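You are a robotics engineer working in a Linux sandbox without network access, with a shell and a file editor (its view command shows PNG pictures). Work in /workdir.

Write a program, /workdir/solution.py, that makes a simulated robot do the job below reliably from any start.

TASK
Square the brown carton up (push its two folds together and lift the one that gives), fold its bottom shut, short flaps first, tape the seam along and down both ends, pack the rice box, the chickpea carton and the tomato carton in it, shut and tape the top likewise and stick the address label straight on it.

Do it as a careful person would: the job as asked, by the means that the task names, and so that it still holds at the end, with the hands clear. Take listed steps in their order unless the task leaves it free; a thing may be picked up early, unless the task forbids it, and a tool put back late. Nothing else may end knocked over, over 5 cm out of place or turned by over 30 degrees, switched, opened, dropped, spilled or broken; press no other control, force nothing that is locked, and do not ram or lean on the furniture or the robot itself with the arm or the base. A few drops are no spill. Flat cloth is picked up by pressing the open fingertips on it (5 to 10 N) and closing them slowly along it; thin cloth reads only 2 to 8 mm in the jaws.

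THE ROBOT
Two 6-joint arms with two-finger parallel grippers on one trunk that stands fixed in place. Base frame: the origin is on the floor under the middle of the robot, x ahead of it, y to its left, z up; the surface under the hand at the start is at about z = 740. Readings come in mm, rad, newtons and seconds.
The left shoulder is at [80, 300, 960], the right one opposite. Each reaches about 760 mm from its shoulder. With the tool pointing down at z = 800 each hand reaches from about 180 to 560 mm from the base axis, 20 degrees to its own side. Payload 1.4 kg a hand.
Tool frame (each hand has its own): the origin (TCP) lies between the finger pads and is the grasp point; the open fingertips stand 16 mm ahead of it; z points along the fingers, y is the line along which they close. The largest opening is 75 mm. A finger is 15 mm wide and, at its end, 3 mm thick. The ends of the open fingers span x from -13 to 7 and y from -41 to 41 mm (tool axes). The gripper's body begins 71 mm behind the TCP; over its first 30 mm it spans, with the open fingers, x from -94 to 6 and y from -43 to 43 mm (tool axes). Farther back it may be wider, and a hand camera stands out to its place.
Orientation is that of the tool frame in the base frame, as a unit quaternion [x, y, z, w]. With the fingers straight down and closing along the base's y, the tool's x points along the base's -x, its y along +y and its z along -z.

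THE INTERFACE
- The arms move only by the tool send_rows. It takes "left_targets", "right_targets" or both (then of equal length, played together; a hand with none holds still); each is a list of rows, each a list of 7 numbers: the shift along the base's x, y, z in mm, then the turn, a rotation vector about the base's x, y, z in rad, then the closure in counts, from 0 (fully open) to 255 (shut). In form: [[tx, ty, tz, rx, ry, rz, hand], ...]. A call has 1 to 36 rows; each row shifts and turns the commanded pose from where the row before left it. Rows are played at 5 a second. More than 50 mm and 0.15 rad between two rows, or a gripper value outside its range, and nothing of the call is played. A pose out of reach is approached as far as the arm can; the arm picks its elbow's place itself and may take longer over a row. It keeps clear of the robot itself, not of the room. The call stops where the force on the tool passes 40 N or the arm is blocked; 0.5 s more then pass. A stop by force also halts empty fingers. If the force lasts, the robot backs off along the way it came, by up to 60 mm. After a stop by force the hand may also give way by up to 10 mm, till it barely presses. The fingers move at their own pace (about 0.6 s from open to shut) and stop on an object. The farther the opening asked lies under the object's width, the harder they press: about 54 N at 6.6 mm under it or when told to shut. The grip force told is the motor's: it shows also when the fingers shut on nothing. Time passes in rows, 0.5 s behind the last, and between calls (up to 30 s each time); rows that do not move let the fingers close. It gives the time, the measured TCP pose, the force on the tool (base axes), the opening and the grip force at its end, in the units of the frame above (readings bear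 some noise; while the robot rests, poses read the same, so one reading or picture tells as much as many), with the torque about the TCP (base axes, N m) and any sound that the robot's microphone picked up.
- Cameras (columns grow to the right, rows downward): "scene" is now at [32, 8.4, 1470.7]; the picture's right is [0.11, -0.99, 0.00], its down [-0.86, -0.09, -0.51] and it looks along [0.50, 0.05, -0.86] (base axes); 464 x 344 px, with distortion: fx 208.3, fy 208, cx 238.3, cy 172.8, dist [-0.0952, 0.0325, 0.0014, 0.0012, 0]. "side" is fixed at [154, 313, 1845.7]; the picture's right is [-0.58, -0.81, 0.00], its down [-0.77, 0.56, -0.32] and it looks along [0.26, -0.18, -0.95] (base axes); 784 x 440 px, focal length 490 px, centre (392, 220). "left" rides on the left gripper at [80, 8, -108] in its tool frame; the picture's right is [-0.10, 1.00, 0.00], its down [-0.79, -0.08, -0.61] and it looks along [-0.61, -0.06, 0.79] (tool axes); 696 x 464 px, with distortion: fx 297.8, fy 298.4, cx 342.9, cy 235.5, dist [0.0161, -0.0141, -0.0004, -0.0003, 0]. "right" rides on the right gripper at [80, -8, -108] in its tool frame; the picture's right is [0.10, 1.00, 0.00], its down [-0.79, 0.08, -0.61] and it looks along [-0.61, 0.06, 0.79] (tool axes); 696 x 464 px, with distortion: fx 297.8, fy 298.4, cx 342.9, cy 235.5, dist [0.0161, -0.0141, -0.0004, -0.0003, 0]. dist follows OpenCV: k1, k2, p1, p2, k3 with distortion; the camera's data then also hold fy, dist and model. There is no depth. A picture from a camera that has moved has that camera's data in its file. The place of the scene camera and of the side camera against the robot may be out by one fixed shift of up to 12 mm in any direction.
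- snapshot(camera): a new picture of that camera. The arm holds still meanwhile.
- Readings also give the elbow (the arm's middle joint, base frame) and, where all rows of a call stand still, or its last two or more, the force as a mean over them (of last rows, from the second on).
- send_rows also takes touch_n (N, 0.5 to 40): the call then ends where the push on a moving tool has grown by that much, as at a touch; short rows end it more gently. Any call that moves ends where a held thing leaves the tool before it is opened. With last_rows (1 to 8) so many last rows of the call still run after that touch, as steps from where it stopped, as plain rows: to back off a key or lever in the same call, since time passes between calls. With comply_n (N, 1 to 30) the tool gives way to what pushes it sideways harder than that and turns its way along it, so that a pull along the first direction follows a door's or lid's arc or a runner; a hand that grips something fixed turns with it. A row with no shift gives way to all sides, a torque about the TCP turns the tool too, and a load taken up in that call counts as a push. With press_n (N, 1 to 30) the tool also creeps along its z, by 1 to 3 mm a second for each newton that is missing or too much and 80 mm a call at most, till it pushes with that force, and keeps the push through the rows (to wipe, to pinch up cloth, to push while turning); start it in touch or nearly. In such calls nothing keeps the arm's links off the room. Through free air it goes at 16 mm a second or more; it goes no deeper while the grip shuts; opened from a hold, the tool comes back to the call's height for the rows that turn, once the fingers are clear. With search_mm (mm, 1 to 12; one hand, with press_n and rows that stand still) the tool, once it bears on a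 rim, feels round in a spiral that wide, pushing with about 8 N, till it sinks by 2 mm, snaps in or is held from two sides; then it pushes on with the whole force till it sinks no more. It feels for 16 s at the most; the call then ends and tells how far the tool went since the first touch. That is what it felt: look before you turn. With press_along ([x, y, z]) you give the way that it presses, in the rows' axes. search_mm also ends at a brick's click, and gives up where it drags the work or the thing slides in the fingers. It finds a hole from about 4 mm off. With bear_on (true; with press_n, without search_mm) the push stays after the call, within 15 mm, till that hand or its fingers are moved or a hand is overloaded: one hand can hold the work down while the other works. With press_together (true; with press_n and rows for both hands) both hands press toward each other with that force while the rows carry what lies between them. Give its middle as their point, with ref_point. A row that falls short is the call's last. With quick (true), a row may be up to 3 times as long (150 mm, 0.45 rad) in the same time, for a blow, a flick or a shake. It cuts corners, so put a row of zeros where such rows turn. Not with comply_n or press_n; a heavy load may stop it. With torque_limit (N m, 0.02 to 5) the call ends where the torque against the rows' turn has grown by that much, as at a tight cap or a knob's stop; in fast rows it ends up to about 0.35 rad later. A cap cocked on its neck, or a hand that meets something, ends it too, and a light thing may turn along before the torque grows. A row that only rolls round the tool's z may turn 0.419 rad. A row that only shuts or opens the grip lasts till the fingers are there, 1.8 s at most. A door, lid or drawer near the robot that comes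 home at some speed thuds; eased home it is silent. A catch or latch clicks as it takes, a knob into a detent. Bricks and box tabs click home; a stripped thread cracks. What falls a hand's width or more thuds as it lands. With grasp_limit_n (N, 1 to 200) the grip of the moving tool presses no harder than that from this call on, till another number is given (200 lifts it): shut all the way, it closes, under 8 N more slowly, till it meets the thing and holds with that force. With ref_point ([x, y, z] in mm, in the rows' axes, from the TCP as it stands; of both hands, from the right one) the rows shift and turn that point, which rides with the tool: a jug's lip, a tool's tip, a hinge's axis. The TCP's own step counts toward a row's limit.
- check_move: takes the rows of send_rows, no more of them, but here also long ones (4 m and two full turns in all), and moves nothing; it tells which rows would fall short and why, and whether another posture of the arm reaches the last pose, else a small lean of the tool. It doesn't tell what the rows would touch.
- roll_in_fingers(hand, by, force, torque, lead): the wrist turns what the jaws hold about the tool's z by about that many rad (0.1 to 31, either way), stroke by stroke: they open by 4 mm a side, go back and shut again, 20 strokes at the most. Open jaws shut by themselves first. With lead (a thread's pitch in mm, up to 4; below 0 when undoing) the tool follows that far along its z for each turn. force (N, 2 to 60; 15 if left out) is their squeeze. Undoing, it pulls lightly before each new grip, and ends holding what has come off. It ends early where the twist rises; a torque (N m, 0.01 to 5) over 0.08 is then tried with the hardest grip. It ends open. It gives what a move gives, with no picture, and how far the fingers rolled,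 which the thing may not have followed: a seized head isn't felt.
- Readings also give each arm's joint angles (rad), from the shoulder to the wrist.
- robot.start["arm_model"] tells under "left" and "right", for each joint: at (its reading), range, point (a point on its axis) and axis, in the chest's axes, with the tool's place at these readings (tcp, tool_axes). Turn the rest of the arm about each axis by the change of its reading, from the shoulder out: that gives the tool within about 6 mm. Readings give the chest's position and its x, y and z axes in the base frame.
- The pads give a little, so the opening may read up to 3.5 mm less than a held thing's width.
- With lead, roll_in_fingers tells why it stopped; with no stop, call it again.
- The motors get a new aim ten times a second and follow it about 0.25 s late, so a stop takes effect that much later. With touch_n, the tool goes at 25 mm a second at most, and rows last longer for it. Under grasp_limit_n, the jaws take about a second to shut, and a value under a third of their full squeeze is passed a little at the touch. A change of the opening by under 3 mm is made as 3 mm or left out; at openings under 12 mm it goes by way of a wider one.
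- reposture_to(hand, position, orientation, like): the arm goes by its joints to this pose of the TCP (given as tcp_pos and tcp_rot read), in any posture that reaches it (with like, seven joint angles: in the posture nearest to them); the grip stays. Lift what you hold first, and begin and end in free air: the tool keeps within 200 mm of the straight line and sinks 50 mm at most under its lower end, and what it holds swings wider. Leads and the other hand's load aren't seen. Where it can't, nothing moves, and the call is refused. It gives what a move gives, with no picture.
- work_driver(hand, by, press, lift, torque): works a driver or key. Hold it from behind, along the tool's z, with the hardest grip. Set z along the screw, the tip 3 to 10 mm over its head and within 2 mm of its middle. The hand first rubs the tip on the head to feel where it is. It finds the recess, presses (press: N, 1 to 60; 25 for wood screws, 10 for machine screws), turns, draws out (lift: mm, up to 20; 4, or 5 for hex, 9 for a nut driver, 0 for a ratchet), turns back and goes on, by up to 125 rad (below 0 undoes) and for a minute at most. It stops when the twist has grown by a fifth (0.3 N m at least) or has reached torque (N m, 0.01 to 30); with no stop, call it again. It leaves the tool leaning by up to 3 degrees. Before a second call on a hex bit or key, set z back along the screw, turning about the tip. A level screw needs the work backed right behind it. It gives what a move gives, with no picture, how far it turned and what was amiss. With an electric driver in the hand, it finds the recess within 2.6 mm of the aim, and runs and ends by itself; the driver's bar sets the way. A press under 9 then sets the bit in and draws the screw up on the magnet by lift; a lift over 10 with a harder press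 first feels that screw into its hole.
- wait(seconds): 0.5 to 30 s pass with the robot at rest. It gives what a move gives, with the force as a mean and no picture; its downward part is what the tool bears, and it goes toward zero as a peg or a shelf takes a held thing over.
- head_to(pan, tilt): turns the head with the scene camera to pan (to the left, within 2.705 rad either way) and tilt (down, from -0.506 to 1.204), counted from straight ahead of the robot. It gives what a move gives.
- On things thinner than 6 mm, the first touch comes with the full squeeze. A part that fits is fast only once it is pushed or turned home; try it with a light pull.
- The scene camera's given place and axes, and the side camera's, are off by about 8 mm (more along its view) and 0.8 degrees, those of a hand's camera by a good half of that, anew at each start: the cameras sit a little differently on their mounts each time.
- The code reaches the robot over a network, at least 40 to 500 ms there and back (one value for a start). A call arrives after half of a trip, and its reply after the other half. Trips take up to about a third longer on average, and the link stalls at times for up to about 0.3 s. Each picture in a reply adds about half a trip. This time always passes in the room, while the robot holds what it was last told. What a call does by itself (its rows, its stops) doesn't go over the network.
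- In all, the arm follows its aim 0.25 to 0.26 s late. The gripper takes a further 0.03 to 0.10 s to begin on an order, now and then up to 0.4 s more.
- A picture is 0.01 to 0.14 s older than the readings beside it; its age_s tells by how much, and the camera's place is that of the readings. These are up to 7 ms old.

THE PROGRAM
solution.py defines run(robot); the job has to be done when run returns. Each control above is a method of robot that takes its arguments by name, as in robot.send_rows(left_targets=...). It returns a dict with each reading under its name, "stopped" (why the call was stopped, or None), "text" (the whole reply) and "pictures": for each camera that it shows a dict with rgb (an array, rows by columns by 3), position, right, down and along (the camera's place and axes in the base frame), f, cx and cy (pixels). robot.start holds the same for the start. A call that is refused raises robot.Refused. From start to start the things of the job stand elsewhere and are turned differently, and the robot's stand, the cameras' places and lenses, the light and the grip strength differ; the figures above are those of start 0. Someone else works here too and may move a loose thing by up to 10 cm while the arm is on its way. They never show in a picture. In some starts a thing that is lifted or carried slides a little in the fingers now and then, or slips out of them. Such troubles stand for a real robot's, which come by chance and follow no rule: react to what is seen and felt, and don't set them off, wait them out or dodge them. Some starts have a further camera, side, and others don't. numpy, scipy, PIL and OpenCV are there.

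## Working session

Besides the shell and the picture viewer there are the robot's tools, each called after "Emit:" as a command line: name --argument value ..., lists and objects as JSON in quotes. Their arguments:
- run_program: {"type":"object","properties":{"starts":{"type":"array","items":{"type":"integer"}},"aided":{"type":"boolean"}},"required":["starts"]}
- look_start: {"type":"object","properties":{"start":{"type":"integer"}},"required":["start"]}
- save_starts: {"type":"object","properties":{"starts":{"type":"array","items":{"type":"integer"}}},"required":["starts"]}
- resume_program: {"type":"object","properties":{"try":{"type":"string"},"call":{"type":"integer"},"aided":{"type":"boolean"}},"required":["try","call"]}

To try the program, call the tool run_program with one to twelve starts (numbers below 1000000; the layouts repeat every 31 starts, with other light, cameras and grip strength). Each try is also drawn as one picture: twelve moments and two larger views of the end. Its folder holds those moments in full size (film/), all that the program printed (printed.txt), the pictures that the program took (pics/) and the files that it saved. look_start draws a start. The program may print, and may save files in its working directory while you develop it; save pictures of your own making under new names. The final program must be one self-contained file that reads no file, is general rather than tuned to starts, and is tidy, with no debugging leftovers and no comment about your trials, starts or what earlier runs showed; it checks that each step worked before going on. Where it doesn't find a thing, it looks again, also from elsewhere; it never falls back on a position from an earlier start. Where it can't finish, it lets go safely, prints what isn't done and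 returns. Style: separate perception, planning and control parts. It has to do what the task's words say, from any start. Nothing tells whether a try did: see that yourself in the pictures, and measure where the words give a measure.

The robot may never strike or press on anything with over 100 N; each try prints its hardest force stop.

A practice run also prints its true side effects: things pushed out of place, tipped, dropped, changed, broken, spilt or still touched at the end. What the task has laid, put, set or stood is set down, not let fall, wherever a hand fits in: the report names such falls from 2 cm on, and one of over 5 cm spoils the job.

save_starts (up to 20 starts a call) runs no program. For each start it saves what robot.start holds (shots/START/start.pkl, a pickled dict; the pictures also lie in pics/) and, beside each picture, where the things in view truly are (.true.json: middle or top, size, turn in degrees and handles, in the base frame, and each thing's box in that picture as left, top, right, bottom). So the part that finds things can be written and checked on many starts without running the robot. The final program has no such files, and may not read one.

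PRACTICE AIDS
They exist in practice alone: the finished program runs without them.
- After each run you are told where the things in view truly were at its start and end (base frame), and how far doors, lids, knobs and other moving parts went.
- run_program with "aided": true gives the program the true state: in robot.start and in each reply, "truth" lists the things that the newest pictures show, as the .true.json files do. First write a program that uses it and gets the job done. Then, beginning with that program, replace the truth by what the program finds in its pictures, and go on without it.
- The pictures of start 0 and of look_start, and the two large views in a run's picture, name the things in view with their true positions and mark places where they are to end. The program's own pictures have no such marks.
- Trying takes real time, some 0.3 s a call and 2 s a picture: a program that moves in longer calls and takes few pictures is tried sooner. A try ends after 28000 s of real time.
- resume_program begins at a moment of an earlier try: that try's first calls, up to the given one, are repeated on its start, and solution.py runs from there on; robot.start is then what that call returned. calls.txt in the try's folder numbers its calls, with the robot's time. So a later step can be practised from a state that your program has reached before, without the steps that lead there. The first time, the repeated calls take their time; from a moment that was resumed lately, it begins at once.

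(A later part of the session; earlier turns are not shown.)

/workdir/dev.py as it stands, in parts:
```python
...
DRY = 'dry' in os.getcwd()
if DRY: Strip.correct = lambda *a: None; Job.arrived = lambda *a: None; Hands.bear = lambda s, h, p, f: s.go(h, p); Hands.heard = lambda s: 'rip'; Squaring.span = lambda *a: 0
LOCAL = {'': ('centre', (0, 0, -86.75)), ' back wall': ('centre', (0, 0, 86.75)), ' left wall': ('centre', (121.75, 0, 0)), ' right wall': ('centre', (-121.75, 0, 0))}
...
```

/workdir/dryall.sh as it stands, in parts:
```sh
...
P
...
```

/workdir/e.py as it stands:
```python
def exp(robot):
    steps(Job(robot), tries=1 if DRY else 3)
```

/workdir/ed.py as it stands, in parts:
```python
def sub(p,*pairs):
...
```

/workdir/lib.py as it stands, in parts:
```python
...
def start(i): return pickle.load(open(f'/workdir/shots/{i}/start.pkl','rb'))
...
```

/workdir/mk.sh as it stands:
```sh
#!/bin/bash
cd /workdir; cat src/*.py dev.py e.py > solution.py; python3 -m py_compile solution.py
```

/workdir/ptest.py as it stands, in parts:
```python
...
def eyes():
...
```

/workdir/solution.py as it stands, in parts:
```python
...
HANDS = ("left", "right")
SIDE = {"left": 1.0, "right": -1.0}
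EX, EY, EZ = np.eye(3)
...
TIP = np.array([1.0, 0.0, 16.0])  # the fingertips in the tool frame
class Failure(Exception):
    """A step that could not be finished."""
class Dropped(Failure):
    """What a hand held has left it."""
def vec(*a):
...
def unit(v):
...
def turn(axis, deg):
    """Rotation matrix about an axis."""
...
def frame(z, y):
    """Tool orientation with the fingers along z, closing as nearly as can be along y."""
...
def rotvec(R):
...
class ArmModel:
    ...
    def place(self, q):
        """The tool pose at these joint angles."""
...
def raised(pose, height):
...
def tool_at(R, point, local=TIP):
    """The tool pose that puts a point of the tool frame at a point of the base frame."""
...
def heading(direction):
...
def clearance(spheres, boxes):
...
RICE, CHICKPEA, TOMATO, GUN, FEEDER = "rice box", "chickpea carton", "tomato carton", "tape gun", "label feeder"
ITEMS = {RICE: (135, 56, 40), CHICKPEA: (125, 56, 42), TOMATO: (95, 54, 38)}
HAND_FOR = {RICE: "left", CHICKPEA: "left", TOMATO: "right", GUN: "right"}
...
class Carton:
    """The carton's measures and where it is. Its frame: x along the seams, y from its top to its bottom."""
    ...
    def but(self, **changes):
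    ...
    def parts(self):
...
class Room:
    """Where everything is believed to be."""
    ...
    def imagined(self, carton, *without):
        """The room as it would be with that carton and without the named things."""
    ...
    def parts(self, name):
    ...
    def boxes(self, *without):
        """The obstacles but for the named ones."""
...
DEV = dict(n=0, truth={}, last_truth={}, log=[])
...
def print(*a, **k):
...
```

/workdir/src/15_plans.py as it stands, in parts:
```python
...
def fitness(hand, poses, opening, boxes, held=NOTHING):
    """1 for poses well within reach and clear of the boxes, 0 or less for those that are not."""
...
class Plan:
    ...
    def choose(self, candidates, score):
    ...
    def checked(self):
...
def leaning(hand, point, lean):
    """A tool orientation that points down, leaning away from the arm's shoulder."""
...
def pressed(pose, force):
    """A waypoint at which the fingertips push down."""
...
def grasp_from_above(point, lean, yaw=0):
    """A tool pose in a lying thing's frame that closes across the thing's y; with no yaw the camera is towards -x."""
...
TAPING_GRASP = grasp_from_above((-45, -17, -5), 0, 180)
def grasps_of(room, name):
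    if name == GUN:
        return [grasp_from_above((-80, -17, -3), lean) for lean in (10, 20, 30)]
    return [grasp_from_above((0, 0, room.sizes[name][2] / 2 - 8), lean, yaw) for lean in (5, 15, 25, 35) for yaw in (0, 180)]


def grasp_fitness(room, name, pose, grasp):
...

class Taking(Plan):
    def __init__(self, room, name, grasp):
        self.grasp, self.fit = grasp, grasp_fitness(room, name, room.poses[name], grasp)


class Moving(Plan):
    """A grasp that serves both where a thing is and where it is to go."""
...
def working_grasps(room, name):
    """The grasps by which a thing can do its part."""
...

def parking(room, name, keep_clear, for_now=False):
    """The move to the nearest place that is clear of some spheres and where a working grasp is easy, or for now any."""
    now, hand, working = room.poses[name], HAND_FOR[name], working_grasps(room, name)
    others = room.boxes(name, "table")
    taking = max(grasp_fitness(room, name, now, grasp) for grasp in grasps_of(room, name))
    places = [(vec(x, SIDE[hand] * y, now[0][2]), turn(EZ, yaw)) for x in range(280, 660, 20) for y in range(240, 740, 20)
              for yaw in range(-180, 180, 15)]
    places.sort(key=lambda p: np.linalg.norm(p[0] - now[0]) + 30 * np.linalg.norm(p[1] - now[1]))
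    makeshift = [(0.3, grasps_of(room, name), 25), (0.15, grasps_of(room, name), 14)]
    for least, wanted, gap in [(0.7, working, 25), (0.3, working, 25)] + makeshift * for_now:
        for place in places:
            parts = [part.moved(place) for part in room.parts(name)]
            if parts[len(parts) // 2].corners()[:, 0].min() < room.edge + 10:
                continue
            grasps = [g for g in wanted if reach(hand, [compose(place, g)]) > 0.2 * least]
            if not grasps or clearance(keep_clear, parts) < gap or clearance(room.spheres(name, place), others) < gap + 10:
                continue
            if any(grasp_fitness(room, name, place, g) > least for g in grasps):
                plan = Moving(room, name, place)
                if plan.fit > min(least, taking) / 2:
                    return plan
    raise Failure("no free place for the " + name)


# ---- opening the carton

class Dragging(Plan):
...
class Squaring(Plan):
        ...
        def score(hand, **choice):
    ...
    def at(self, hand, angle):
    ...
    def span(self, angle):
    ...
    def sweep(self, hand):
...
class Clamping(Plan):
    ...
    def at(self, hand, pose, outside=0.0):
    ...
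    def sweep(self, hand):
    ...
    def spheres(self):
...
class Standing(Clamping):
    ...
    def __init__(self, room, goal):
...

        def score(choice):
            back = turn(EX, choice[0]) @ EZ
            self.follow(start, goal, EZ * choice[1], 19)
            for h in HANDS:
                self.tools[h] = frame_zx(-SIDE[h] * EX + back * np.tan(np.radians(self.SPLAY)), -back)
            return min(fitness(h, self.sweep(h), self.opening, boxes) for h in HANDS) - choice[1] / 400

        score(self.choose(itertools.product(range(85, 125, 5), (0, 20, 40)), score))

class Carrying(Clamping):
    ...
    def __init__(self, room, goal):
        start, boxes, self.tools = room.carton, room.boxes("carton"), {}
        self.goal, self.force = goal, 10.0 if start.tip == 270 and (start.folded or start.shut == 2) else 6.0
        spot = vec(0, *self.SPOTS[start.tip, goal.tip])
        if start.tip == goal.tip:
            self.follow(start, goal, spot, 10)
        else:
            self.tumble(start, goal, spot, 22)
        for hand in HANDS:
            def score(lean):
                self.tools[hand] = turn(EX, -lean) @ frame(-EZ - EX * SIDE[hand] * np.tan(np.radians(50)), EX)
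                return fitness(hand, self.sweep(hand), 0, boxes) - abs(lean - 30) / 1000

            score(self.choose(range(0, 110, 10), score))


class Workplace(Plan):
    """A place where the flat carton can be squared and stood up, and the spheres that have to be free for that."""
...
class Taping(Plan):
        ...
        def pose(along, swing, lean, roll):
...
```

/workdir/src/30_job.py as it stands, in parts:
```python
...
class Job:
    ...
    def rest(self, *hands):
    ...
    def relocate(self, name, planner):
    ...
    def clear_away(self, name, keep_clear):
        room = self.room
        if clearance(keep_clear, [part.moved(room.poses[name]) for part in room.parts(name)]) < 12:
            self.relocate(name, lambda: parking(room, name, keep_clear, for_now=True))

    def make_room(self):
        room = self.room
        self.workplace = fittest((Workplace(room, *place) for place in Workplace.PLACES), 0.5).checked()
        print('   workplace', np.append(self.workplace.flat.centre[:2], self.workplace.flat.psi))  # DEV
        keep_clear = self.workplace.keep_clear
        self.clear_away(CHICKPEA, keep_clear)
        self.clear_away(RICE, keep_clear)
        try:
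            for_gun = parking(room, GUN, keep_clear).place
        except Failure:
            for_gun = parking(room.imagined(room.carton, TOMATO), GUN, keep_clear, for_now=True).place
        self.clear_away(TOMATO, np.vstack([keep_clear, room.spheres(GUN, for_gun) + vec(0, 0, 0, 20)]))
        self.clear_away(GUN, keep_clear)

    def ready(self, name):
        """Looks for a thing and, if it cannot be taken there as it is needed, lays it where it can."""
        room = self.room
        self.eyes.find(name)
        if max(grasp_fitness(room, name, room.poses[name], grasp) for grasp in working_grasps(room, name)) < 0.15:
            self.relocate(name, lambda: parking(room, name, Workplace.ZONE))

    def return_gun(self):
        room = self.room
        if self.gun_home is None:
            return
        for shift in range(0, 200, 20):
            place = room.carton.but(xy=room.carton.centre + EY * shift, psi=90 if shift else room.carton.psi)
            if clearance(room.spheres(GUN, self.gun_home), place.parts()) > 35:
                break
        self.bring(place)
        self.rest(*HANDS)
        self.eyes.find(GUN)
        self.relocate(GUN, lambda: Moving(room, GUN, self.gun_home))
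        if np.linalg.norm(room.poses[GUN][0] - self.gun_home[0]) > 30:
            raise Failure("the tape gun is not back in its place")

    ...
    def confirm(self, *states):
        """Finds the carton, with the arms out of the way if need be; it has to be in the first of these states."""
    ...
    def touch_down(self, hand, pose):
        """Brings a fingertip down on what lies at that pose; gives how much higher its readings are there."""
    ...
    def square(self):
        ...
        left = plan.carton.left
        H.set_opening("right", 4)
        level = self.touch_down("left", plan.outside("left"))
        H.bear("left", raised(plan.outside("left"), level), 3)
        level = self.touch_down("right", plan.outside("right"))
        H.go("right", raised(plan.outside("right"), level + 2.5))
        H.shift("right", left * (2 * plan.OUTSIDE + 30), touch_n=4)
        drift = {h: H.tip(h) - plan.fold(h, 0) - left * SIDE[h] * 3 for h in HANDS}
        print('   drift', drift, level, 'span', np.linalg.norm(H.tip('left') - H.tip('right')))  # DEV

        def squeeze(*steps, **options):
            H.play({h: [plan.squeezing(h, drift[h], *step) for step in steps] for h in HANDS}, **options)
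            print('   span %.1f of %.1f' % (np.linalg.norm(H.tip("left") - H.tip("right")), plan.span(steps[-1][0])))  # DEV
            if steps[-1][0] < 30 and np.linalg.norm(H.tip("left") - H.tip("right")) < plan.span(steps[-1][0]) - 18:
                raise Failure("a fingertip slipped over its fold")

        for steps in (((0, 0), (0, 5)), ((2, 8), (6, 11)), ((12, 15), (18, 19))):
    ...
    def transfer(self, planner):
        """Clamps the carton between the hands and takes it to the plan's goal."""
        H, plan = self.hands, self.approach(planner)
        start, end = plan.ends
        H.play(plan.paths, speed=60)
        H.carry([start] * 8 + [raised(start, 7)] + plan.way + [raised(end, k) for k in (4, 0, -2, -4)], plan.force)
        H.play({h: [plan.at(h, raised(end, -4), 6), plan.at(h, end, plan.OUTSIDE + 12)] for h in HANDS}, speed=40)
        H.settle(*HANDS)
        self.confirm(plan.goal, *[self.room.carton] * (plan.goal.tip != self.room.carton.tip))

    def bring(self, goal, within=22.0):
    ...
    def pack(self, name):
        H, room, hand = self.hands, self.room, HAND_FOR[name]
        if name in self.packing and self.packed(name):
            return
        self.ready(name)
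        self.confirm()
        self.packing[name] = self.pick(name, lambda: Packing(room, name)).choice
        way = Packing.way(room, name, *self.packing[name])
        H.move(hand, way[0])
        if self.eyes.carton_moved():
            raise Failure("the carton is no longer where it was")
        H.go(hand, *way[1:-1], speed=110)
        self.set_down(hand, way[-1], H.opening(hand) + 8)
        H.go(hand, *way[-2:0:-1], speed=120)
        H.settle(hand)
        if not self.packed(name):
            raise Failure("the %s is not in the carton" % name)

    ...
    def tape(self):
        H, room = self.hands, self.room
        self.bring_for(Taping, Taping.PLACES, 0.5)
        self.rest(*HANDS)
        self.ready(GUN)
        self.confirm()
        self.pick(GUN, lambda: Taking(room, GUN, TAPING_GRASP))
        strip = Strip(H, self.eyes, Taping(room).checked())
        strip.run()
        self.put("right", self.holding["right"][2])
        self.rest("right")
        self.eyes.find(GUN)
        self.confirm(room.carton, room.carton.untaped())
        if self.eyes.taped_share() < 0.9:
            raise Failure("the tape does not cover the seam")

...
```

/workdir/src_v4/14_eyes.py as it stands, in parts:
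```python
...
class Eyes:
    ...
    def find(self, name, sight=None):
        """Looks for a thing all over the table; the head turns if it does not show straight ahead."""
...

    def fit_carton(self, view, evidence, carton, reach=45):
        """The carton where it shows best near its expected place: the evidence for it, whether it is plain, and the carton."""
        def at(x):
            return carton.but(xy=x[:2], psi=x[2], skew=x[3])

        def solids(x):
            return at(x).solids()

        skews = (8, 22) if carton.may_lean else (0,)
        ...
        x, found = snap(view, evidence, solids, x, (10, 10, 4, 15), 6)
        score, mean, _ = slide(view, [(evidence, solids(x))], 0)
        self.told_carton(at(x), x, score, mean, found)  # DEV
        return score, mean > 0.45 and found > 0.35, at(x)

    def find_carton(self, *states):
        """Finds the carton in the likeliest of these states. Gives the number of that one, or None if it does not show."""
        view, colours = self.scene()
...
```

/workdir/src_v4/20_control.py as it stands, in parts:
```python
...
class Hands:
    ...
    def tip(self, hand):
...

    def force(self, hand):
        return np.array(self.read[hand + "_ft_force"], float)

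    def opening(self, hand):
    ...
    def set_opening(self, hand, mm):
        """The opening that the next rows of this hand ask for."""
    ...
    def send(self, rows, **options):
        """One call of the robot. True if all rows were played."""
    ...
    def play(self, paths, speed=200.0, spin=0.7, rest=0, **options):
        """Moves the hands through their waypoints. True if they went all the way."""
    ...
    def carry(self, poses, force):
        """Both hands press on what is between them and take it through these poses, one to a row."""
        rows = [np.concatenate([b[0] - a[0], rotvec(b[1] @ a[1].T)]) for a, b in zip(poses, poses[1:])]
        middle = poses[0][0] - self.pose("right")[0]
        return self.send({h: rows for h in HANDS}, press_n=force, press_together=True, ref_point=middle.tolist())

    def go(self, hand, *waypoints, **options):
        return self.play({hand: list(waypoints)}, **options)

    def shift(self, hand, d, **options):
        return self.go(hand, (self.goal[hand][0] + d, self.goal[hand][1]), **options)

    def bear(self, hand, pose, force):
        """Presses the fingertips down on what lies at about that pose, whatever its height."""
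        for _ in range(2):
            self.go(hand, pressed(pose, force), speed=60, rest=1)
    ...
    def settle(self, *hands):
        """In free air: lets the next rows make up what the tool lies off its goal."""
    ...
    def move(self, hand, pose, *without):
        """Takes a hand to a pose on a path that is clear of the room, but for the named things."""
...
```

```bash
cd /workdir && cat > e1.py <<'EOF'
from ed import sub
sub('src/14_eyes.py',
('''        self.told_carton(at(x), x, score, mean, found)  # DEV
        return score, mean > 0.45 and found > 0.35, at(x)
''','''        self.told_carton(at(x), x, score, mean, found)  # DEV
        if abs(x[2] - carton.psi) > 14 and again:
            return self.fit_carton(view, evidence, at(x), reach, again - 1)
        return score, mean > 0.45 and found > 0.35, at(x)
'''),
('def fit_carton(self, view, evidence, carton, reach=45):','def fit_carton(self, view, evidence, carton, reach=45, again=2):'))
sub('src/20_control.py',
('''    def force(self, hand):
        return np.array(self.read[hand + "_ft_force"], float)
''','''    def span(self):
        return np.linalg.norm(self.tip("left") - self.tip("right"))

    def force(self, hand):  # DEV
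        return np.array(self.read[hand + "_ft_force"], float)  # DEV
'''),
('''        """Both hands press on what is between them and take it through these poses, one to a row."""
        rows = [np.concatenate([b[0] - a[0], rotvec(b[1] @ a[1].T)]) for a, b in zip(poses, poses[1:])]
        middle = poses[0][0] - self.pose("right")[0]
        return self.send({h: rows for h in HANDS}, press_n=force, press_together=True, ref_point=middle.tolist())
''','''        """Both hands press on what is between them and take it through these poses, one to a row.
        False if they come closer on the way: then it has left them."""
        spans = []
        for part in [poses[:1] * 8] + [poses[k:k + 5] for k in range(0, len(poses) - 1, 4)]:
            rows = [np.concatenate([b[0] - a[0], rotvec(b[1] @ a[1].T)]) for a, b in zip(part, part[1:])]
            middle = part[0][0] - self.pose("right")[0]
            through = self.send({h: rows for h in HANDS}, press_n=force, press_together=True, ref_point=middle.tolist())
            spans.append(self.span())
            if not through or spans[-1] < max(spans[-3:]) - 9:
                print('   SLIP', np.array(spans))  # DEV
                return False
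        print('   spans', np.array(spans).round().astype(int))  # DEV
        return True
'''))
sub('src/30_job.py',
('''        H.carry([start] * 8 + [raised(start, 7)] + plan.way + [raised(end, k) for k in (4, 0, -2, -4)], plan.force)
        H.play({h: [plan.at(h, raised(end, -4), 6), plan.at(h, end, plan.OUTSIDE + 12)] for h in HANDS}, speed=40)
        H.settle(*HANDS)
        self.confirm(plan.goal, *[self.room.carton] * (plan.goal.tip != self.room.carton.tip))
''','''        if H.carry([start, raised(start, 7)] + plan.way + [raised(end, k) for k in (4, 0, -2, -4)], plan.force):
            H.play({h: [plan.at(h, raised(end, -4), 6), plan.at(h, end, plan.OUTSIDE + 12)] for h in HANDS}, speed=40)
            H.settle(*HANDS)
            self.confirm(plan.goal, *[before] * (plan.goal.tip != before.tip))
            return
        line, middle = unit(H.tip("left") - H.tip("right")) * vec(1, 1, 0), (H.tip("left") + H.tip("right")) / 2
        H.play({h: [(H.pose(h)[0] + line * SIDE[h] * 75, H.pose(h)[1])] for h in HANDS}, speed=120, rest=3)
        H.settle(*HANDS)
        states = [c.but(xy=middle, psi=heading(line)) for c in (before, plan.goal)]
        self.eyes.find_carton(*states)
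        self.rest(*HANDS)
        self.eyes.find_carton(*states)
        raise Dropped("the carton has left the hands")
'''),
('''        start, end = plan.ends
        H.play(plan.paths, speed=60)
''','''        (start, end), before = plan.ends, self.room.carton
        H.play(plan.paths, speed=60)
'''),
('''drift, level, 'span', np.linalg.norm(H.tip('left') - H.tip('right')))''','''drift, level, 'span', H.span())'''),
('''(np.linalg.norm(H.tip("left") - H.tip("right")), plan.span''','''(H.span(), plan.span'''),
('''< 30 and np.linalg.norm(H.tip("left") - H.tip("right")) <''','''< 30 and H.span() <'''),
('''            self.relocate(name, lambda: parking(room, name, keep_clear, for_now=True))
''','''            self.relocate(name, lambda: parking(room, name, working_grasps(room, name), keep_clear, for_now=True))
'''),
('''        try:
            for_gun = parking(room, GUN, keep_clear).place
        except Failure:
            for_gun = parking(room.imagined(room.carton, TOMATO), GUN, keep_clear, for_now=True).place
''','''        try:
            for_gun = parking(room, GUN, [TAPING_GRASP], keep_clear).place
        except Failure:
            for_gun = parking(room.imagined(room.carton, TOMATO), GUN, [TAPING_GRASP], keep_clear, for_now=True).place
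'''),
('''    def ready(self, name):
        """Looks for a thing and, if it cannot be taken there as it is needed, lays it where it can."""
        room = self.room
        self.eyes.find(name)
        if max(grasp_fitness(room, name, room.poses[name], grasp) for grasp in working_grasps(room, name)) < 0.15:
            self.relocate(name, lambda: parking(room, name, Workplace.ZONE))
''','''    def draw_near(self, name, wanted):
        """Slides a thing that lies out of a grasp's reach towards the arm."""
        H, hand = self.hands, HAND_FOR[name]
        plan = Fetching(self.room, name, wanted).checked()
        H.set_opening(hand, 0)
        H.move(hand, raised(plan.path[0], 50))
        level = self.touch_down(hand, plan.path[0])
        H.go(hand, pressed(raised(plan.path[0], level), plan.PUSH), speed=40, rest=1)
        H.go(hand, *[raised(pose, level) + ([(plan.pull, TIP)],) for pose in plan.path], speed=50, rest=1)
        p, R = H.pose(hand)
        H.go(hand, (p + EZ * 10, plan.path[-1][1]), (p + EZ * 70, plan.path[-1][1]), speed=120)
        self.rest(hand)
        self.eyes.find(name)

    def ready(self, name, wanted):
        """Looks for a thing and, if none of the wanted grasps can take it there, brings it where one can."""
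        room = self.room
        self.eyes.find(name)
        for _ in range(4):
            if best_fitness(room, name, room.poses[name], wanted) > 0.15:
                return
            try:
                parking(room, name, wanted, self.keep_clear(), for_now=True)
            except Failure:
                self.draw_near(name, wanted)
            else:
                self.relocate(name, lambda: parking(room, name, wanted, self.keep_clear(), for_now=True))
        raise Failure("the %s cannot be taken" % name)

    def keep_clear(self):
        return Workplace.ZONE
'''.replace('self.keep_clear()','Workplace.ZONE').replace('''
    def keep_clear(self):
        return Workplace.ZONE
''','')),
('''        self.eyes.find(GUN)
        self.relocate(GUN, lambda: Moving(room, GUN, self.gun_home))
''','''        self.ready(GUN, [g for g in grasps_of(room, GUN) if grasp_fitness(room, GUN, self.gun_home, g) > 0.1] or grasps_of(room, GUN))
        self.relocate(GUN, lambda: Moving(room, GUN, self.gun_home))
'''),
('        self.ready(name)\n','        self.ready(name, working_grasps(room, name))\n'),
('        self.ready(GUN)\n','        self.ready(GUN, [TAPING_GRASP])\n'))
sub('src/15_plans.py',
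('''        return [grasp_from_above((-80, -17, -3), lean) for lean in (10, 20, 30)]''',
'''        return [grasp_from_above((-80, -17, -3), lean) for lean in (10, 20, 30, 0)] + [TAPING_GRASP]'''),
('''class Taking(Plan):''','''def best_fitness(room, name, pose, grasps):
    return max(grasp_fitness(room, name, pose, grasp) for grasp in grasps)


class Taking(Plan):'''),
('''def parking(room, name, keep_clear, for_now=False):
    """The move to the nearest place that is clear of some spheres and where a working grasp is easy, or for now any."""
    now, hand, working = room.poses[name], HAND_FOR[name], working_grasps(room, name)
    others = room.boxes(name, "table")
    taking = max(grasp_fitness(room, name, now, grasp) for grasp in grasps_of(room, name))
''','''def parking(room, name, working, keep_clear, for_now=False):
    """The move to the nearest place that is clear of some spheres and where a working grasp is easy, or for now any."""
    now, hand, others = room.poses[name], HAND_FOR[name], room.boxes(name, "table")
    taking = best_fitness(room, name, now, grasps_of(room, name))
    if taking <= 0.05:
        raise Failure("the %s is out of reach" % name)
'''),
('''            if any(grasp_fitness(room, name, place, g) > least for g in grasps):''','''            if best_fitness(room, name, place, grasps) > least:'''),
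('''# ---- opening the carton
''','''class Fetching(Plan):
    """Fingertips pressed on top of a thing slide it to where it can be grasped, by a wanted grasp if that can be."""
    PUSH, PULL = 12.0, 7.0

    def __init__(self, room, name, wanted):
        hand, (p, R), part = HAND_FOR[name], room.poses[name], room.parts(name)[name == GUN]
        top, others = p + R @ (part.centre + EZ * part.half[2]), room.boxes(name, "table")
        lying = room.spheres(name, (p, R))

        def worth(shift):
            gap = clearance(lying + np.append(shift, 0) * vec(0.4, 0.7, 1)[:, None, None], others)
            if gap < min(10, clearance(lying, others)) or top[0] + shift[0] < room.edge + 90:
                return -1.0
            return min(0.7, gap / 60 + 0.3, max(best_fitness(room, name, (p + shift, R), wanted), best_fitness(
                room, name, (p + shift, R), grasps_of(room, name)) / 2)) - np.linalg.norm(shift) / 2000

        def path(choice):
            tool = leaning(hand, top, choice[0]) @ turn(EZ, choice[1])
            return [tool_at(tool, top + shift * k) for k in (0, 0.2, 0.6, 1.1)]

        shift = self.choose([turn(EZ, a) @ EX * d for a in range(90, 271, 15) for d in range(60, 320, 30)], worth)
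        self.pull = unit(shift) * self.PULL - EZ * self.PUSH
        self.path = path(self.choose(itertools.product(range(0, 60, 5), (-90, 0, 90)), lambda c: min(0.6, fitness(
            hand, path(c) + [raised(path(c)[0], 50)], 0, others)) - c[0] / 300 + abs(c[1]) / 9000))


# ---- opening the carton
'''),
('''        self.goal, self.force = goal, 10.0 if start.tip == 270 and (start.folded or start.shut == 2) else 6.0''',
'''        self.goal, self.force = goal, 6.0 if all(name in room.poses for name in ITEMS) else 10.0'''),
('''            def score(lean):
                self.tools[hand] = turn(EX, -lean) @ frame(-EZ - EX * SIDE[hand] * np.tan(np.radians(50)), EX)
                return fitness(hand, self.sweep(hand), 0, boxes) - abs(lean - 30) / 1000

            score(self.choose(range(0, 110, 10), score))
''','''            def score(choice):
                lean, swing = choice
                self.tools[hand] = turn(EZ, swing) @ turn(EX, -lean) @ frame(-EZ - EX * SIDE[hand] * np.tan(np.radians(50)), EX)
                return fitness(hand, self.sweep(hand), 0, boxes) - abs(lean - 30) / 1000 - abs(swing) / 200

            swings = (0, -20, 20) if abs(start.psi - goal.psi) > 20 else (0,)
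            score(self.choose(itertools.product(range(0, 110, 10), swings), score))
'''))
EOF
python3 e1.py; ./mk.sh; python3 t63.py | head -8; cat > t64.py <<'EOF'
import sys,pickle,glob,os,time
os.makedirs('/tmp/dry_t',exist_ok=True); os.chdir('/tmp/dry_t')
exec(open('/workdir/solution.py').read())
import builtins; print=builtins.print
room=Room(); room.edge=268
room.carton=Carton((462,-112),95.5,tip=90,long=(50,50))
room.poses[TOMATO]=(vec(330,-520,759),turn(EZ,-45))
for xy,yaw in (((592,-540),84),((650,-560),-80),((660,-420),140),((720,-400),140),((560,-450),180),((560,-450),-120),((600,-500),0),((500,-420),-90)):
    room.poses[GUN]=(vec(*xy,769),turn(EZ,yaw)); o=''; t=time.time()
    for k in range(4):
        if best_fitness(room,GUN,room.poses[GUN],[TAPING_GRASP])>0.15: o+=' OK'; break
        try: p=parking(room,GUN,[TAPING_GRASP],Workplace.ZONE,True); room.poses[GUN]=p.place; o+=' park %s %d (%.2f)'%(p.place[0][:2],heading(p.place[1][:,0]),p.fit)
        except Failure as f:
            p=Fetching(room,GUN,[TAPING_GRASP]); d=(p.path[-1][0]-p.path[0][0])/1.1; o+=' fetch %s lean %d (%.2f)'%(d[:2],np.degrees(np.arccos(-p.path[0][1][2,2])),p.fit)
            if p.fit<=0: break
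            room.poses[GUN]=(room.poses[GUN][0]+d,room.poses[GUN][1])
    print(xy,yaw,o,'t%.0f'%(time.time()-t))
EOF
python3 t64.py
```

```text
tip 90
(360, 0)  0.88  0.98  0.99  1.00  0.99  0.98  0.88
(450, 0)  0.88  0.99  1.00  1.00  1.00  0.98  0.88
(450, -120)  0.88  0.99  1.00  1.00  1.00  0.90  0.87
(450, 120)  0.87  0.90  1.00  1.00  1.00  0.99  0.88
(520, 0)  0.17  0.96  0.99  1.00  0.99  0.88  0.17
(560, -60) -0.95  0.56  0.97  1.00  0.97  0.56 -0.41
(600, 0) -0.44 -0.30  0.80  0.98  0.80 -0.30 -0.44
(592, -540) 84  fetch [-75.  129.9] lean 15 (0.56) OK t0
(650, -560) -80  fetch [-60.  103.9] lean 40 (0.48) OK t0
(660, -420) 140  fetch [-210.    0.] lean 20 (0.54) OK t0
(720, -400) 140  fetch [-300.    0.] lean 34 (0.49) OK t0
(560, -450) 180  fetch [-103.9   60. ] lean 0 (0.61) OK t0
(560, -450) -120  park [ 520. -520.] -119 (0.34) OK t0
(600, -500) 0  park [ 540. -480.] 45 (1.00) OK t0
(500, -420) -90  OK t0
```

```bash
cd /workdir && sed -i "s/^if DRY: Strip.correct = lambda \*a: None;/if DRY: Strip.correct = lambda *a: None; Hands.span = lambda s: 250;/" dev.py && ./mk.sh && sed -i "s/and 'REACH\\\\': ((0.0' not in l/and 'REACH\\\\': ((0.0' not in l and '((-0.01), 1,' not in l/" dryall.sh && ./dryall.sh 20 0 2 5 9 24
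```

```text
20 step ['16'] ['268'] ['[472. -25.  90.]'] moves 3 []  []
0 step ['16'] ['235'] ['[380. -25.  90.]'] moves 4 []  []
2 step ['16'] ['284'] ['[472. -25.  90.]'] moves 3 []  []
5 step ['16'] ['276'] ['[472. -25.  90.]'] moves 3 []  []
9 step ['16'] ['300'] ['[472. -25.  90.]'] moves 3 []  []
24 step ['16'] ['270'] ['[472. -25.  90.]'] moves 4 []  []
```

Emit:
run_program --starts '[144,124,126,129,133,148]' --aided true

```text
start 144: the program ran to its end; ended at 309 s after 140 calls; force stops 0; side effects: none; picture: runs/068_start144/film.png
truly, at the start (base frame, mm): brown carton middle [498.0, -26.0, 742.0], turned -85.0 degrees; rice box middle [381.0, 338.0, 760.0], turned 3.0 degrees; brown carton inside top [454.0, -30.0, 828.0], turned -85.0 degrees; chickpea carton middle [424.0, 209.0, 761.0], turned 163.0 degrees; tomato carton middle [335.0, -531.0, 759.0], turned 114.0 degrees; address label middle [658.0, 221.0, 815.0], turned -88.0 degrees; brown carton front bottom flap middle [405.0, -34.0, 742.0], turned to 0.0 degrees (shut 90.0, open 0.0); brown carton back bottom flap middle [419.0, -203.0, 752.0], turned to 0.0 degrees (shut 90.0, open 0.0); brown carton left bottom flap middle [406.0, 2.0, 749.0], turned to 0.0 degrees (shut 90.0, open 0.0); brown carton left wall middle [496.0, 9.0, 749.0], turned to 2.0 degrees (shut 90.0, open 0.0); brown carton back wall middle [512.0, -195.0, 752.0], turned to 178.0 degrees (shut 90.0, open 0.0); brown carton front top flap middle [592.0, -19.0, 742.0], turned to 0.0 degrees (shut 90.0, open 0.0); brown carton left top flap middle [585.0, 16.0, 749.0], turned to 0.0 degrees (shut 90.0, open 0.0); brown carton back top flap middle [606.0, -188.0, 752.0], turned to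 0.0 degrees (shut 90.0, open 0.0); red tape gun middle [556.0, -405.0, 769.0], turned 7.0 degrees
truly, at the end (base frame, mm): brown carton middle [387.0, 326.0, 786.0], turned -157.0 degrees; rice box middle [356.0, 339.0, 760.0], turned 0.0 degrees; brown carton inside top [369.0, 342.0, 880.0], turned -157.0 degrees; chickpea carton middle [534.0, 399.0, 761.0], turned 151.0 degrees; tomato carton middle [335.0, -531.0, 759.0], turned 114.0 degrees; address label middle [658.0, 221.0, 815.0], turned -88.0 degrees; brown carton back bottom flap middle [343.0, 360.0, 976.0], turned to -0.8 degrees (shut 90.0, open 0.0); brown carton front bottom flap middle [349.0, 407.0, 814.0], turned to 7.4 degrees (shut 90.0, open 0.0); brown carton left bottom flap middle [440.0, 370.0, 886.0], turned to 97.5 degrees (shut 90.0, open 0.0); brown carton back wall middle [381.0, 278.0, 953.0], turned to 92.3 degrees (shut 90.0, open 0.0); brown carton right wall middle [273.0, 254.0, 856.0], turned to 87.7 degrees (shut 90.0, open 0.0); brown carton left wall middle [495.0, 350.0, 882.0], turned to 87.7 degrees (shut 90.0, open 0.0); red tape gun middle [450.0, -617.0, 769.0], turned 27.0 degrees; brown carton back top flap middle [419.0, 195.0, 929.0], turned to 0.6 degrees (shut 90.0, open 0.0); brown carton right top flap middle [309.0, 175.0, 834.0], turned to -0.2 degrees (shut 90.0, open 0.0); brown carton front top flap middle [425.0, 243.0, 764.0], turned to 0.9 degrees (shut 90.0, open 0.0)
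truly, parts that move: brown carton front bottom flap turns from 90 (shut) to 0 (open) degrees: 0 at the start, -1.5 to 28.5 on the way, 7.4 at the end; brown carton back bottom flap turns from 90 (shut) to 0 (open) degrees: 0 at the start, -1.5 to 0.1 on the way, -0.8 at the end; brown carton left bottom flap turns from 90 (shut) to 0 (open) degrees: 0 at the start, 0 to 172 on the way, 97.5 at the end; brown carton left wall turns from 90 (shut) to 0 (open) degrees: 2 at the start, 2 to 135 on the way, 87.7 at the end; brown carton back wall turns from 90 (shut) to 0 (open) degrees: 178 at the start, 45 to 178 on the way, 92.3 at the end; brown carton front top flap turns from 90 (shut) to 0 (open) degrees: 0 at the start, 0 to 0.9 on the way, 0.9 at the end; brown carton left top flap turns from 90 (shut) to 0 (open) degrees: 0 at the start, 0 to 6.8 on the way, 1.4 at the end; brown carton back top flap turns from 90 (shut) to 0 (open) degrees: 0 at the start, -3.5 to 11.4 on the way, 0.6 at the end

start 124: the program ran to its end; ended at 586 s after 289 calls; force stops 0; side effects: kit carton back bottom is still touched; kit carton front bottom is still touched; kit gun is still touched; picture: runs/068_start124/film.png
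truly, at the start (base frame, mm): brown carton middle [349.0, 141.0, 742.0], turned -77.0 degrees; rice box middle [352.0, 550.0, 760.0], turned -122.0 degrees; brown carton inside top [306.0, 131.0, 828.0], turned -77.0 degrees; chickpea carton middle [375.0, 377.0, 761.0], turned -141.0 degrees; tomato carton middle [418.0, -387.0, 759.0], turned 99.0 degrees; address label middle [545.0, 368.0, 815.0], turned -123.0 degrees; brown carton back bottom flap middle [295.0, -46.0, 752.0], turned to 0.0 degrees (shut 90.0, open 0.0); brown carton front bottom flap middle [258.0, 120.0, 742.0], turned to 0.0 degrees (shut 90.0, open 0.0); brown carton back wall middle [386.0, -25.0, 752.0], turned to 178.0 degrees (shut 90.0, open 0.0); brown carton left bottom flap middle [254.0, 155.0, 749.0], turned to 0.0 degrees (shut 90.0, open 0.0); brown carton left wall middle [342.0, 175.0, 749.0], turned to 2.0 degrees (shut 90.0, open 0.0); brown carton back top flap middle [478.0, -5.0, 752.0], turned to 0.0 degrees (shut 90.0, open 0.0); brown carton left top flap middle [429.0, 194.0, 749.0], turned to 0.0 degrees (shut 90.0, open 0.0); brown carton front top flap middle [441.0, 161.0, 742.0], turned to 0.0 degrees (shut 90.0, open 0.0); label feeder middle [566.0, 353.0, 777.0], turned -123.0 degrees; red tape gun middle [491.0, -219.0, 769.0], turned 7.0 degrees
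truly, at the end (base frame, mm): brown carton middle [377.0, -114.0, 876.0], turned -82.0 degrees; rice box middle [352.0, 550.0, 760.0], turned -122.0 degrees; brown carton inside top [463.0, -101.0, 921.0], turned -82.0 degrees; chickpea carton middle [336.0, 400.0, 761.0], turned -151.0 degrees; tomato carton middle [536.0, -414.0, 759.0], turned 94.0 degrees; address label middle [545.0, 368.0, 815.0], turned -123.0 degrees; brown carton left bottom flap middle [451.0, -26.0, 921.0], turned to 92.9 degrees (shut 90.0, open 0.0); red tape gun middle [487.0, -349.0, 1100.0], turned 95.0 degrees; brown carton front bottom flap middle [420.0, -107.0, 927.0], turned to 90.4 degrees (shut 90.0, open 0.0); brown carton left wall middle [446.0, 17.0, 876.0], turned to 87.9 degrees (shut 90.0, open 0.0); brown carton back bottom flap middle [507.0, -101.0, 927.0], turned to 90.4 degrees (shut 90.0, open 0.0); brown carton back wall middle [550.0, -94.0, 876.0], turned to 92.1 degrees (shut 90.0, open 0.0); brown carton right bottom flap middle [477.0, -182.0, 920.0], turned to 94.4 degrees (shut 90.0, open 0.0); brown carton left top flap middle [446.0, 16.0, 786.0], turned to 0.2 degrees (shut 90.0, open 0.0); brown carton front top flap middle [379.0, -114.0, 783.0], turned to 1.4 degrees (shut 90.0, open 0.0); brown carton back top flap middle [550.0, -94.0, 783.0], turned to 0.1 degrees (shut 90.0, open 0.0)
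truly, parts that move: brown carton back bottom flap turns from 90 (shut) to 0 (open) degrees: 0 at the start, -1.5 to 90.4 on the way, 90.4 at the end; brown carton front bottom flap turns from 90 (shut) to 0 (open) degrees: 0 at the start, -1.5 to 90.4 on the way, 90.4 at the end; brown carton back wall turns from 90 (shut) to 0 (open) degrees: 178 at the start, 45 to 178 on the way, 92.1 at the end; brown carton left bottom flap turns from 90 (shut) to 0 (open) degrees: 0 at the start, 0 to 172 on the way, 92.9 at the end; brown carton left wall turns from 90 (shut) to 0 (open) degrees: 2 at the start, 2 to 135 on the way, 87.9 at the end; brown carton back top flap turns from 90 (shut) to 0 (open) degrees: 0 at the start, -2.6 to 10.4 on the way, 0.1 at the end; brown carton left top flap turns from 90 (shut) to 0 (open) degrees: 0 at the start, 0 to 0.2 on the way, 0.2 at the end; brown carton front top flap turns from 90 (shut) to 0 (open) degrees: 0 at the start, -0.1 to 6.9 on the way, 1.4 at the end

start 126: the program ran to its end; ended at 386 s after 173 calls; force stops 0; side effects: none; picture: runs/068_start126/film.png
truly, at the start (base frame, mm): rice box middle [379.0, 538.0, 760.0], turned -77.0 degrees; brown carton inside top [431.0, 155.0, 828.0], turned -92.0 degrees; chickpea carton middle [364.0, 338.0, 761.0], turned -162.0 degrees; tomato carton middle [433.0, -401.0, 759.0], turned -43.0 degrees; address label middle [528.0, 469.0, 815.0], turned -87.0 degrees; brown carton back bottom flap middle [374.0, -12.0, 752.0], turned to 0.0 degrees (shut 90.0, open 0.0); brown carton right bottom flap middle [377.0, -47.0, 745.0], turned to -0.0 degrees (shut 90.0, open 0.0); brown carton back wall middle [468.0, -16.0, 752.0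], turned to 178.0 degrees (shut 90.0, open 0.0); brown carton front bottom flap middle [381.0, 158.0, 742.0], turned to 0.0 degrees (shut 90.0, open 0.0); brown carton left bottom flap middle [387.0, 192.0, 749.0], turned to 0.0 degrees (shut 90.0, open 0.0); red tape gun middle [466.0, -206.0, 769.0], turned 2.0 degrees; brown carton back top flap middle [562.0, -20.0, 752.0], turned to 0.0 degrees (shut 90.0, open 0.0); brown carton left wall middle [477.0, 189.0, 749.0], turned to 2.0 degrees (shut 90.0, open 0.0); brown carton front top flap middle [569.0, 150.0, 742.0], turned to 0.0 degrees (shut 90.0, open 0.0); brown carton left top flap middle [567.0, 185.0, 749.0], turned to 0.0 degrees (shut 90.0, open 0.0); label feeder middle [554.0, 471.0, 777.0], turned -87.0 degrees
truly, at the end (base frame, mm): brown carton middle [506.0, 76.0, 876.0], turned -164.0 degrees; rice box middle [379.0, 538.0, 760.0], turned -77.0 degrees; brown carton inside top [530.0, -7.0, 921.0], turned -164.0 degrees; chickpea carton middle [364.0, 338.0, 761.0], turned -162.0 degrees; tomato carton middle [319.0, -398.0, 759.0], turned -30.0 degrees; address label middle [528.0, 469.0, 815.0], turned -87.0 degrees; red tape gun middle [341.0, -555.0, 769.0], turned 14.0 degrees; label feeder middle [554.0, 471.0, 777.0], turned -87.0 degrees
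truly, parts that move: brown carton back bottom flap turns from 90 (shut) to 0 (open) degrees: 0 at the start, -1 to 23.1 on the way, 9.6 at the end; brown carton right bottom flap turns from 90 (shut) to 0 (open) degrees: -0 at the start, -0 to 172 on the way, 98.2 at the end; brown carton back wall turns from 90 (shut) to 0 (open) degrees: 178 at the start, 45 to 178 on the way, 92.3 at the end; brown carton front bottom flap turns from 90 (shut) to 0 (open) degrees: 0 at the start, -1.5 to 90.8 on the way, 50.9 at the end; brown carton left bottom flap turns from 90 (shut) to 0 (open) degrees: 0 at the start, 0 to 172 on the way, 94.9 at the end; brown carton back top flap turns from 90 (shut) to 0 (open) degrees: 0 at the start, -3.4 to 7.9 on the way, -0.8 at the end; brown carton left wall turns from 90 (shut) to 0 (open) degrees: 2 at the start, 2 to 135 on the way, 87.7 at the end; brown carton front top flap turns from 90 (shut) to 0 (open) degrees: 0 at the start, -3.1 to 10.9 on the way, 0.8 at the end

start 129: the program ran to its end; ended at 381 s after 187 calls; force stops 1, the hardest at 45 N; side effects: none; picture: runs/068_start129/film.png
truly, at the start (base frame, mm): brown carton middle [442.0, -9.0, 742.0], turned -84.0 degrees; rice box middle [426.0, 395.0, 760.0], turned -98.0 degrees; brown carton inside top [397.0, -14.0, 828.0], turned -84.0 degrees; chickpea carton middle [429.0, 188.0, 761.0], turned -163.0 degrees; tomato carton middle [405.0, -550.0, 759.0], turned 141.0 degrees; address label middle [659.0, 227.0, 815.0], turned -99.0 degrees; brown carton left bottom flap middle [348.0, 16.0, 749.0], turned to 0.0 degrees (shut 90.0, open 0.0); brown carton left wall middle [438.0, 26.0, 749.0], turned to 2.0 degrees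 (shut 90.0, open 0.0); brown carton front bottom flap middle [348.0, -19.0, 742.0], turned to 0.0 degrees (shut 90.0, open 0.0); brown carton back bottom flap middle [367.0, -188.0, 752.0], turned to 0.0 degrees (shut 90.0, open 0.0); brown carton left top flap middle [527.0, 36.0, 749.0], turned to 0.0 degrees (shut 90.0, open 0.0); brown carton front top flap middle [535.0, 2.0, 742.0], turned to 0.0 degrees (shut 90.0, open 0.0); brown carton back wall middle [460.0, -178.0, 752.0], turned to 178.0 degrees (shut 90.0, open 0.0); brown carton back top flap middle [553.0, -167.0, 752.0], turned to 0.0 degrees (shut 90.0, open 0.0); label feeder middle [684.0, 223.0, 777.0], turned -99.0 degrees
truly, at the end (base frame, mm): brown carton middle [473.0, 77.0, 876.0], turned -144.0 degrees; rice box middle [435.0, 409.0, 760.0], turned -137.0 degrees; brown carton inside top [525.0, 7.0, 921.0], turned -144.0 degrees; chickpea carton middle [317.0, 292.0, 761.0], turned -91.0 degrees; tomato carton middle [405.0, -550.0, 759.0], turned 141.0 degrees; address label middle [659.0, 227.0, 815.0], turned -99.0 degrees; red tape gun middle [312.0, -703.0, 769.0], turned 18.0 degrees
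truly, parts that move: brown carton left bottom flap turns from 90 (shut) to 0 (open) degrees: 0 at the start, 0 to 172 on the way, 94.4 at the end; brown carton left wall turns from 90 (shut) to 0 (open) degrees: 2 at the start, 2 to 135 on the way, 87.7 at the end; brown carton front bottom flap turns from 90 (shut) to 0 (open) degrees: 0 at the start, 0 to 90.4 on the way, 52.4 at the end; brown carton back bottom flap turns from 90 (shut) to 0 (open) degrees: 0 at the start, 0 to 7.8 on the way, 1.2 at the end; brown carton left top flap turns from 90 (shut) to 0 (open) degrees: 0 at the start, 0 to 4.4 on the way, 1.2 at the end; brown carton front top flap turns from 90 (shut) to 0 (open) degrees: 0 at the start, -5.8 to 15 on the way, 1.3 at the end; brown carton back wall turns from 90 (shut) to 0 (open) degrees: 178 at the start, 45 to 178 on the way, 92.3 at the end; brown carton back top flap turns from 90 (shut) to 0 (open) degrees: 0 at the start, -1.7 to 11.9 on the way, 1.5 at the end

start 133: the program ran to its end; ended at 179 s after 95 calls; force stops 0; side effects: none; picture: runs/068_start133/film.png
truly, at the start (base frame, mm): brown carton middle [501.0, 55.0, 742.0], turned -85.0 degrees; rice box middle [412.0, 443.0, 760.0], turned -109.0 degrees; brown carton inside top [456.0, 51.0, 828.0], turned -85.0 degrees; chickpea carton middle [510.0, 291.0, 761.0], turned -141.0 degrees; tomato carton middle [519.0, -503.0, 759.0], turned -177.0 degrees; address label middle [689.0, 317.0, 815.0], turned -101.0 degrees; brown carton back bottom flap middle [423.0, -123.0, 752.0], turned to 0.0 degrees (shut 90.0, open 0.0); brown carton front bottom flap middle [407.0, 46.0, 742.0], turned to 0.0 degrees (shut 90.0, open 0.0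); brown carton left bottom flap middle [408.0, 82.0, 749.0], turned to 0.0 degrees (shut 90.0, open 0.0); brown carton back wall middle [516.0, -115.0, 752.0], turned to 178.0 degrees (shut 90.0, open 0.0); brown carton left wall middle [498.0, 90.0, 749.0], turned to 2.0 degrees (shut 90.0, open 0.0); brown carton back top flap middle [609.0, -106.0, 752.0], turned to 0.0 degrees (shut 90.0, open 0.0); brown carton front top flap middle [594.0, 63.0, 742.0], turned to 0.0 degrees (shut 90.0, open 0.0); brown carton left top flap middle [587.0, 98.0, 749.0], turned to 0.0 degrees (shut 90.0, open 0.0); red tape gun middle [583.0, -340.0, 769.0], turned 12.0 degrees
truly, at the end (base frame, mm): brown carton middle [409.0, 63.0, 742.0], turned -69.0 degrees; rice box middle [412.0, 443.0, 760.0], turned -109.0 degrees; brown carton inside top [367.0, 47.0, 828.0], turned -69.0 degrees; chickpea carton middle [556.0, 369.0, 761.0], turned -72.0 degrees; tomato carton middle [519.0, -503.0, 759.0], turned -177.0 degrees; address label middle [689.0, 317.0, 815.0], turned -101.0 degrees; red tape gun middle [393.0, -631.0, 769.0], turned 16.0 degrees; brown carton left wall middle [379.0, 141.0, 820.0], turned to 62.7 degrees (shut 90.0, open 0.0); brown carton left bottom flap middle [295.0, 109.0, 820.0], turned to 0.0 degrees (shut 90.0, open 0.0); brown carton left top flap middle [463.0, 172.0, 820.0], turned to 1.0 degrees (shut 90.0, open 0.0)
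truly, parts that move: brown carton back bottom flap turns from 90 (shut) to 0 (open) degrees: 0 at the start, 0 to 0.2 on the way, 0.2 at the end; brown carton front bottom flap turns from 90 (shut) to 0 (open) degrees: 0 at the start, 0 to 1.2 on the way, 1.2 at the end; brown carton left bottom flap turns from 90 (shut) to 0 (open) degrees: 0 at the start, 0 to 0 on the way, 0 at the end; brown carton back wall turns from 90 (shut) to 0 (open) degrees: 178 at the start, 45 to 178 on the way, 117.3 at the end; brown carton left wall turns from 90 (shut) to 0 (open) degrees: 2 at the start, 2 to 135 on the way, 62.7 at the end; brown carton back top flap turns from 90 (shut) to 0 (open) degrees: 0 at the start, 0 to 0.1 on the way, 0.1 at the end; brown carton front top flap turns from 90 (shut) to 0 (open) degrees: 0 at the start, 0 to 3.6 on the way, 1.1 at the end; brown carton left top flap turns from 90 (shut) to 0 (open) degrees: 0 at the start, 0 to 1 on the way, 1 at the end

start 148: the program ran to its end; ended at 348 s after 178 calls; force stops 0; side effects: none; picture: runs/068_start148/film.png
truly, at the start (base frame, mm): brown carton middle [442.0, 89.0, 742.0], turned -84.0 degrees; rice box middle [411.0, 440.0, 760.0], turned -60.0 degrees; brown carton inside top [397.0, 84.0, 828.0], turned -84.0 degrees; chickpea carton middle [384.0, 294.0, 761.0], turned 23.0 degrees; tomato carton middle [401.0, -453.0, 759.0], turned 43.0 degrees; address label middle [606.0, 314.0, 815.0], turned -94.0 degrees; brown carton back bottom flap middle [367.0, -90.0, 752.0], turned to 0.0 degrees (shut 90.0, open 0.0); brown carton left bottom flap middle [348.0, 114.0, 749.0], turned to 0.0 degrees (shut 90.0, open 0.0); brown carton left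 wall middle [438.0, 124.0, 749.0], turned to 2.0 degrees (shut 90.0, open 0.0); brown carton front bottom flap middle [348.0, 79.0, 742.0], turned to 0.0 degrees (shut 90.0, open 0.0); brown carton back wall middle [461.0, -80.0, 752.0], turned to 178.0 degrees (shut 90.0, open 0.0); brown carton left top flap middle [527.0, 134.0, 749.0], turned to 0.0 degrees (shut 90.0, open 0.0); brown carton front top flap middle [535.0, 100.0, 742.0], turned to 0.0 degrees (shut 90.0, open 0.0); brown carton back top flap middle [554.0, -69.0, 752.0], turned to 0.0 degrees (shut 90.0, open 0.0); label feeder middle [632.0, 312.0, 777.0], turned -94.0 degrees; red tape gun middle [542.0, -264.0, 769.0], turned -5.0 degrees
truly, at the end (base frame, mm): brown carton middle [477.0, 100.0, 876.0], turned -134.0 degrees; rice box middle [411.0, 440.0, 760.0], turned -60.0 degrees; brown carton inside top [539.0, 40.0, 921.0], turned -134.0 degrees; chickpea carton middle [362.0, 302.0, 761.0], turned 30.0 degrees; tomato carton middle [381.0, -478.0, 759.0], turned 42.0 degrees; address label middle [606.0, 314.0, 815.0], turned -94.0 degrees; red tape gun middle [462.0, -628.0, 769.0], turned 28.0 degrees
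truly, parts that move: brown carton back bottom flap turns from 90 (shut) to 0 (open) degrees: 0 at the start, -1.5 to 90.4 on the way, 47.5 at the end; brown carton left bottom flap turns from 90 (shut) to 0 (open) degrees: 0 at the start, 0 to 172 on the way, 92.7 at the end; brown carton left wall turns from 90 (shut) to 0 (open) degrees: 2 at the start, 2 to 135 on the way, 87.7 at the end; brown carton front bottom flap turns from 90 (shut) to 0 (open) degrees: 0 at the start, -1.5 to 90.4 on the way, 49.8 at the end; brown carton back wall turns from 90 (shut) to 0 (open) degrees: 178 at the start, 45 to 178 on the way, 92.3 at the end; brown carton left top flap turns from 90 (shut) to 0 (open) degrees: 0 at the start, 0 to 0 on the way, 0 at the end; brown carton front top flap turns from 90 (shut) to 0 (open) degrees: 0 at the start, 0 to 7 on the way, 1 at the end; brown carton back top flap turns from 90 (shut) to 0 (open) degrees: 0 at the start, 0 to 9.5 on the way, 1.4 at the end
```

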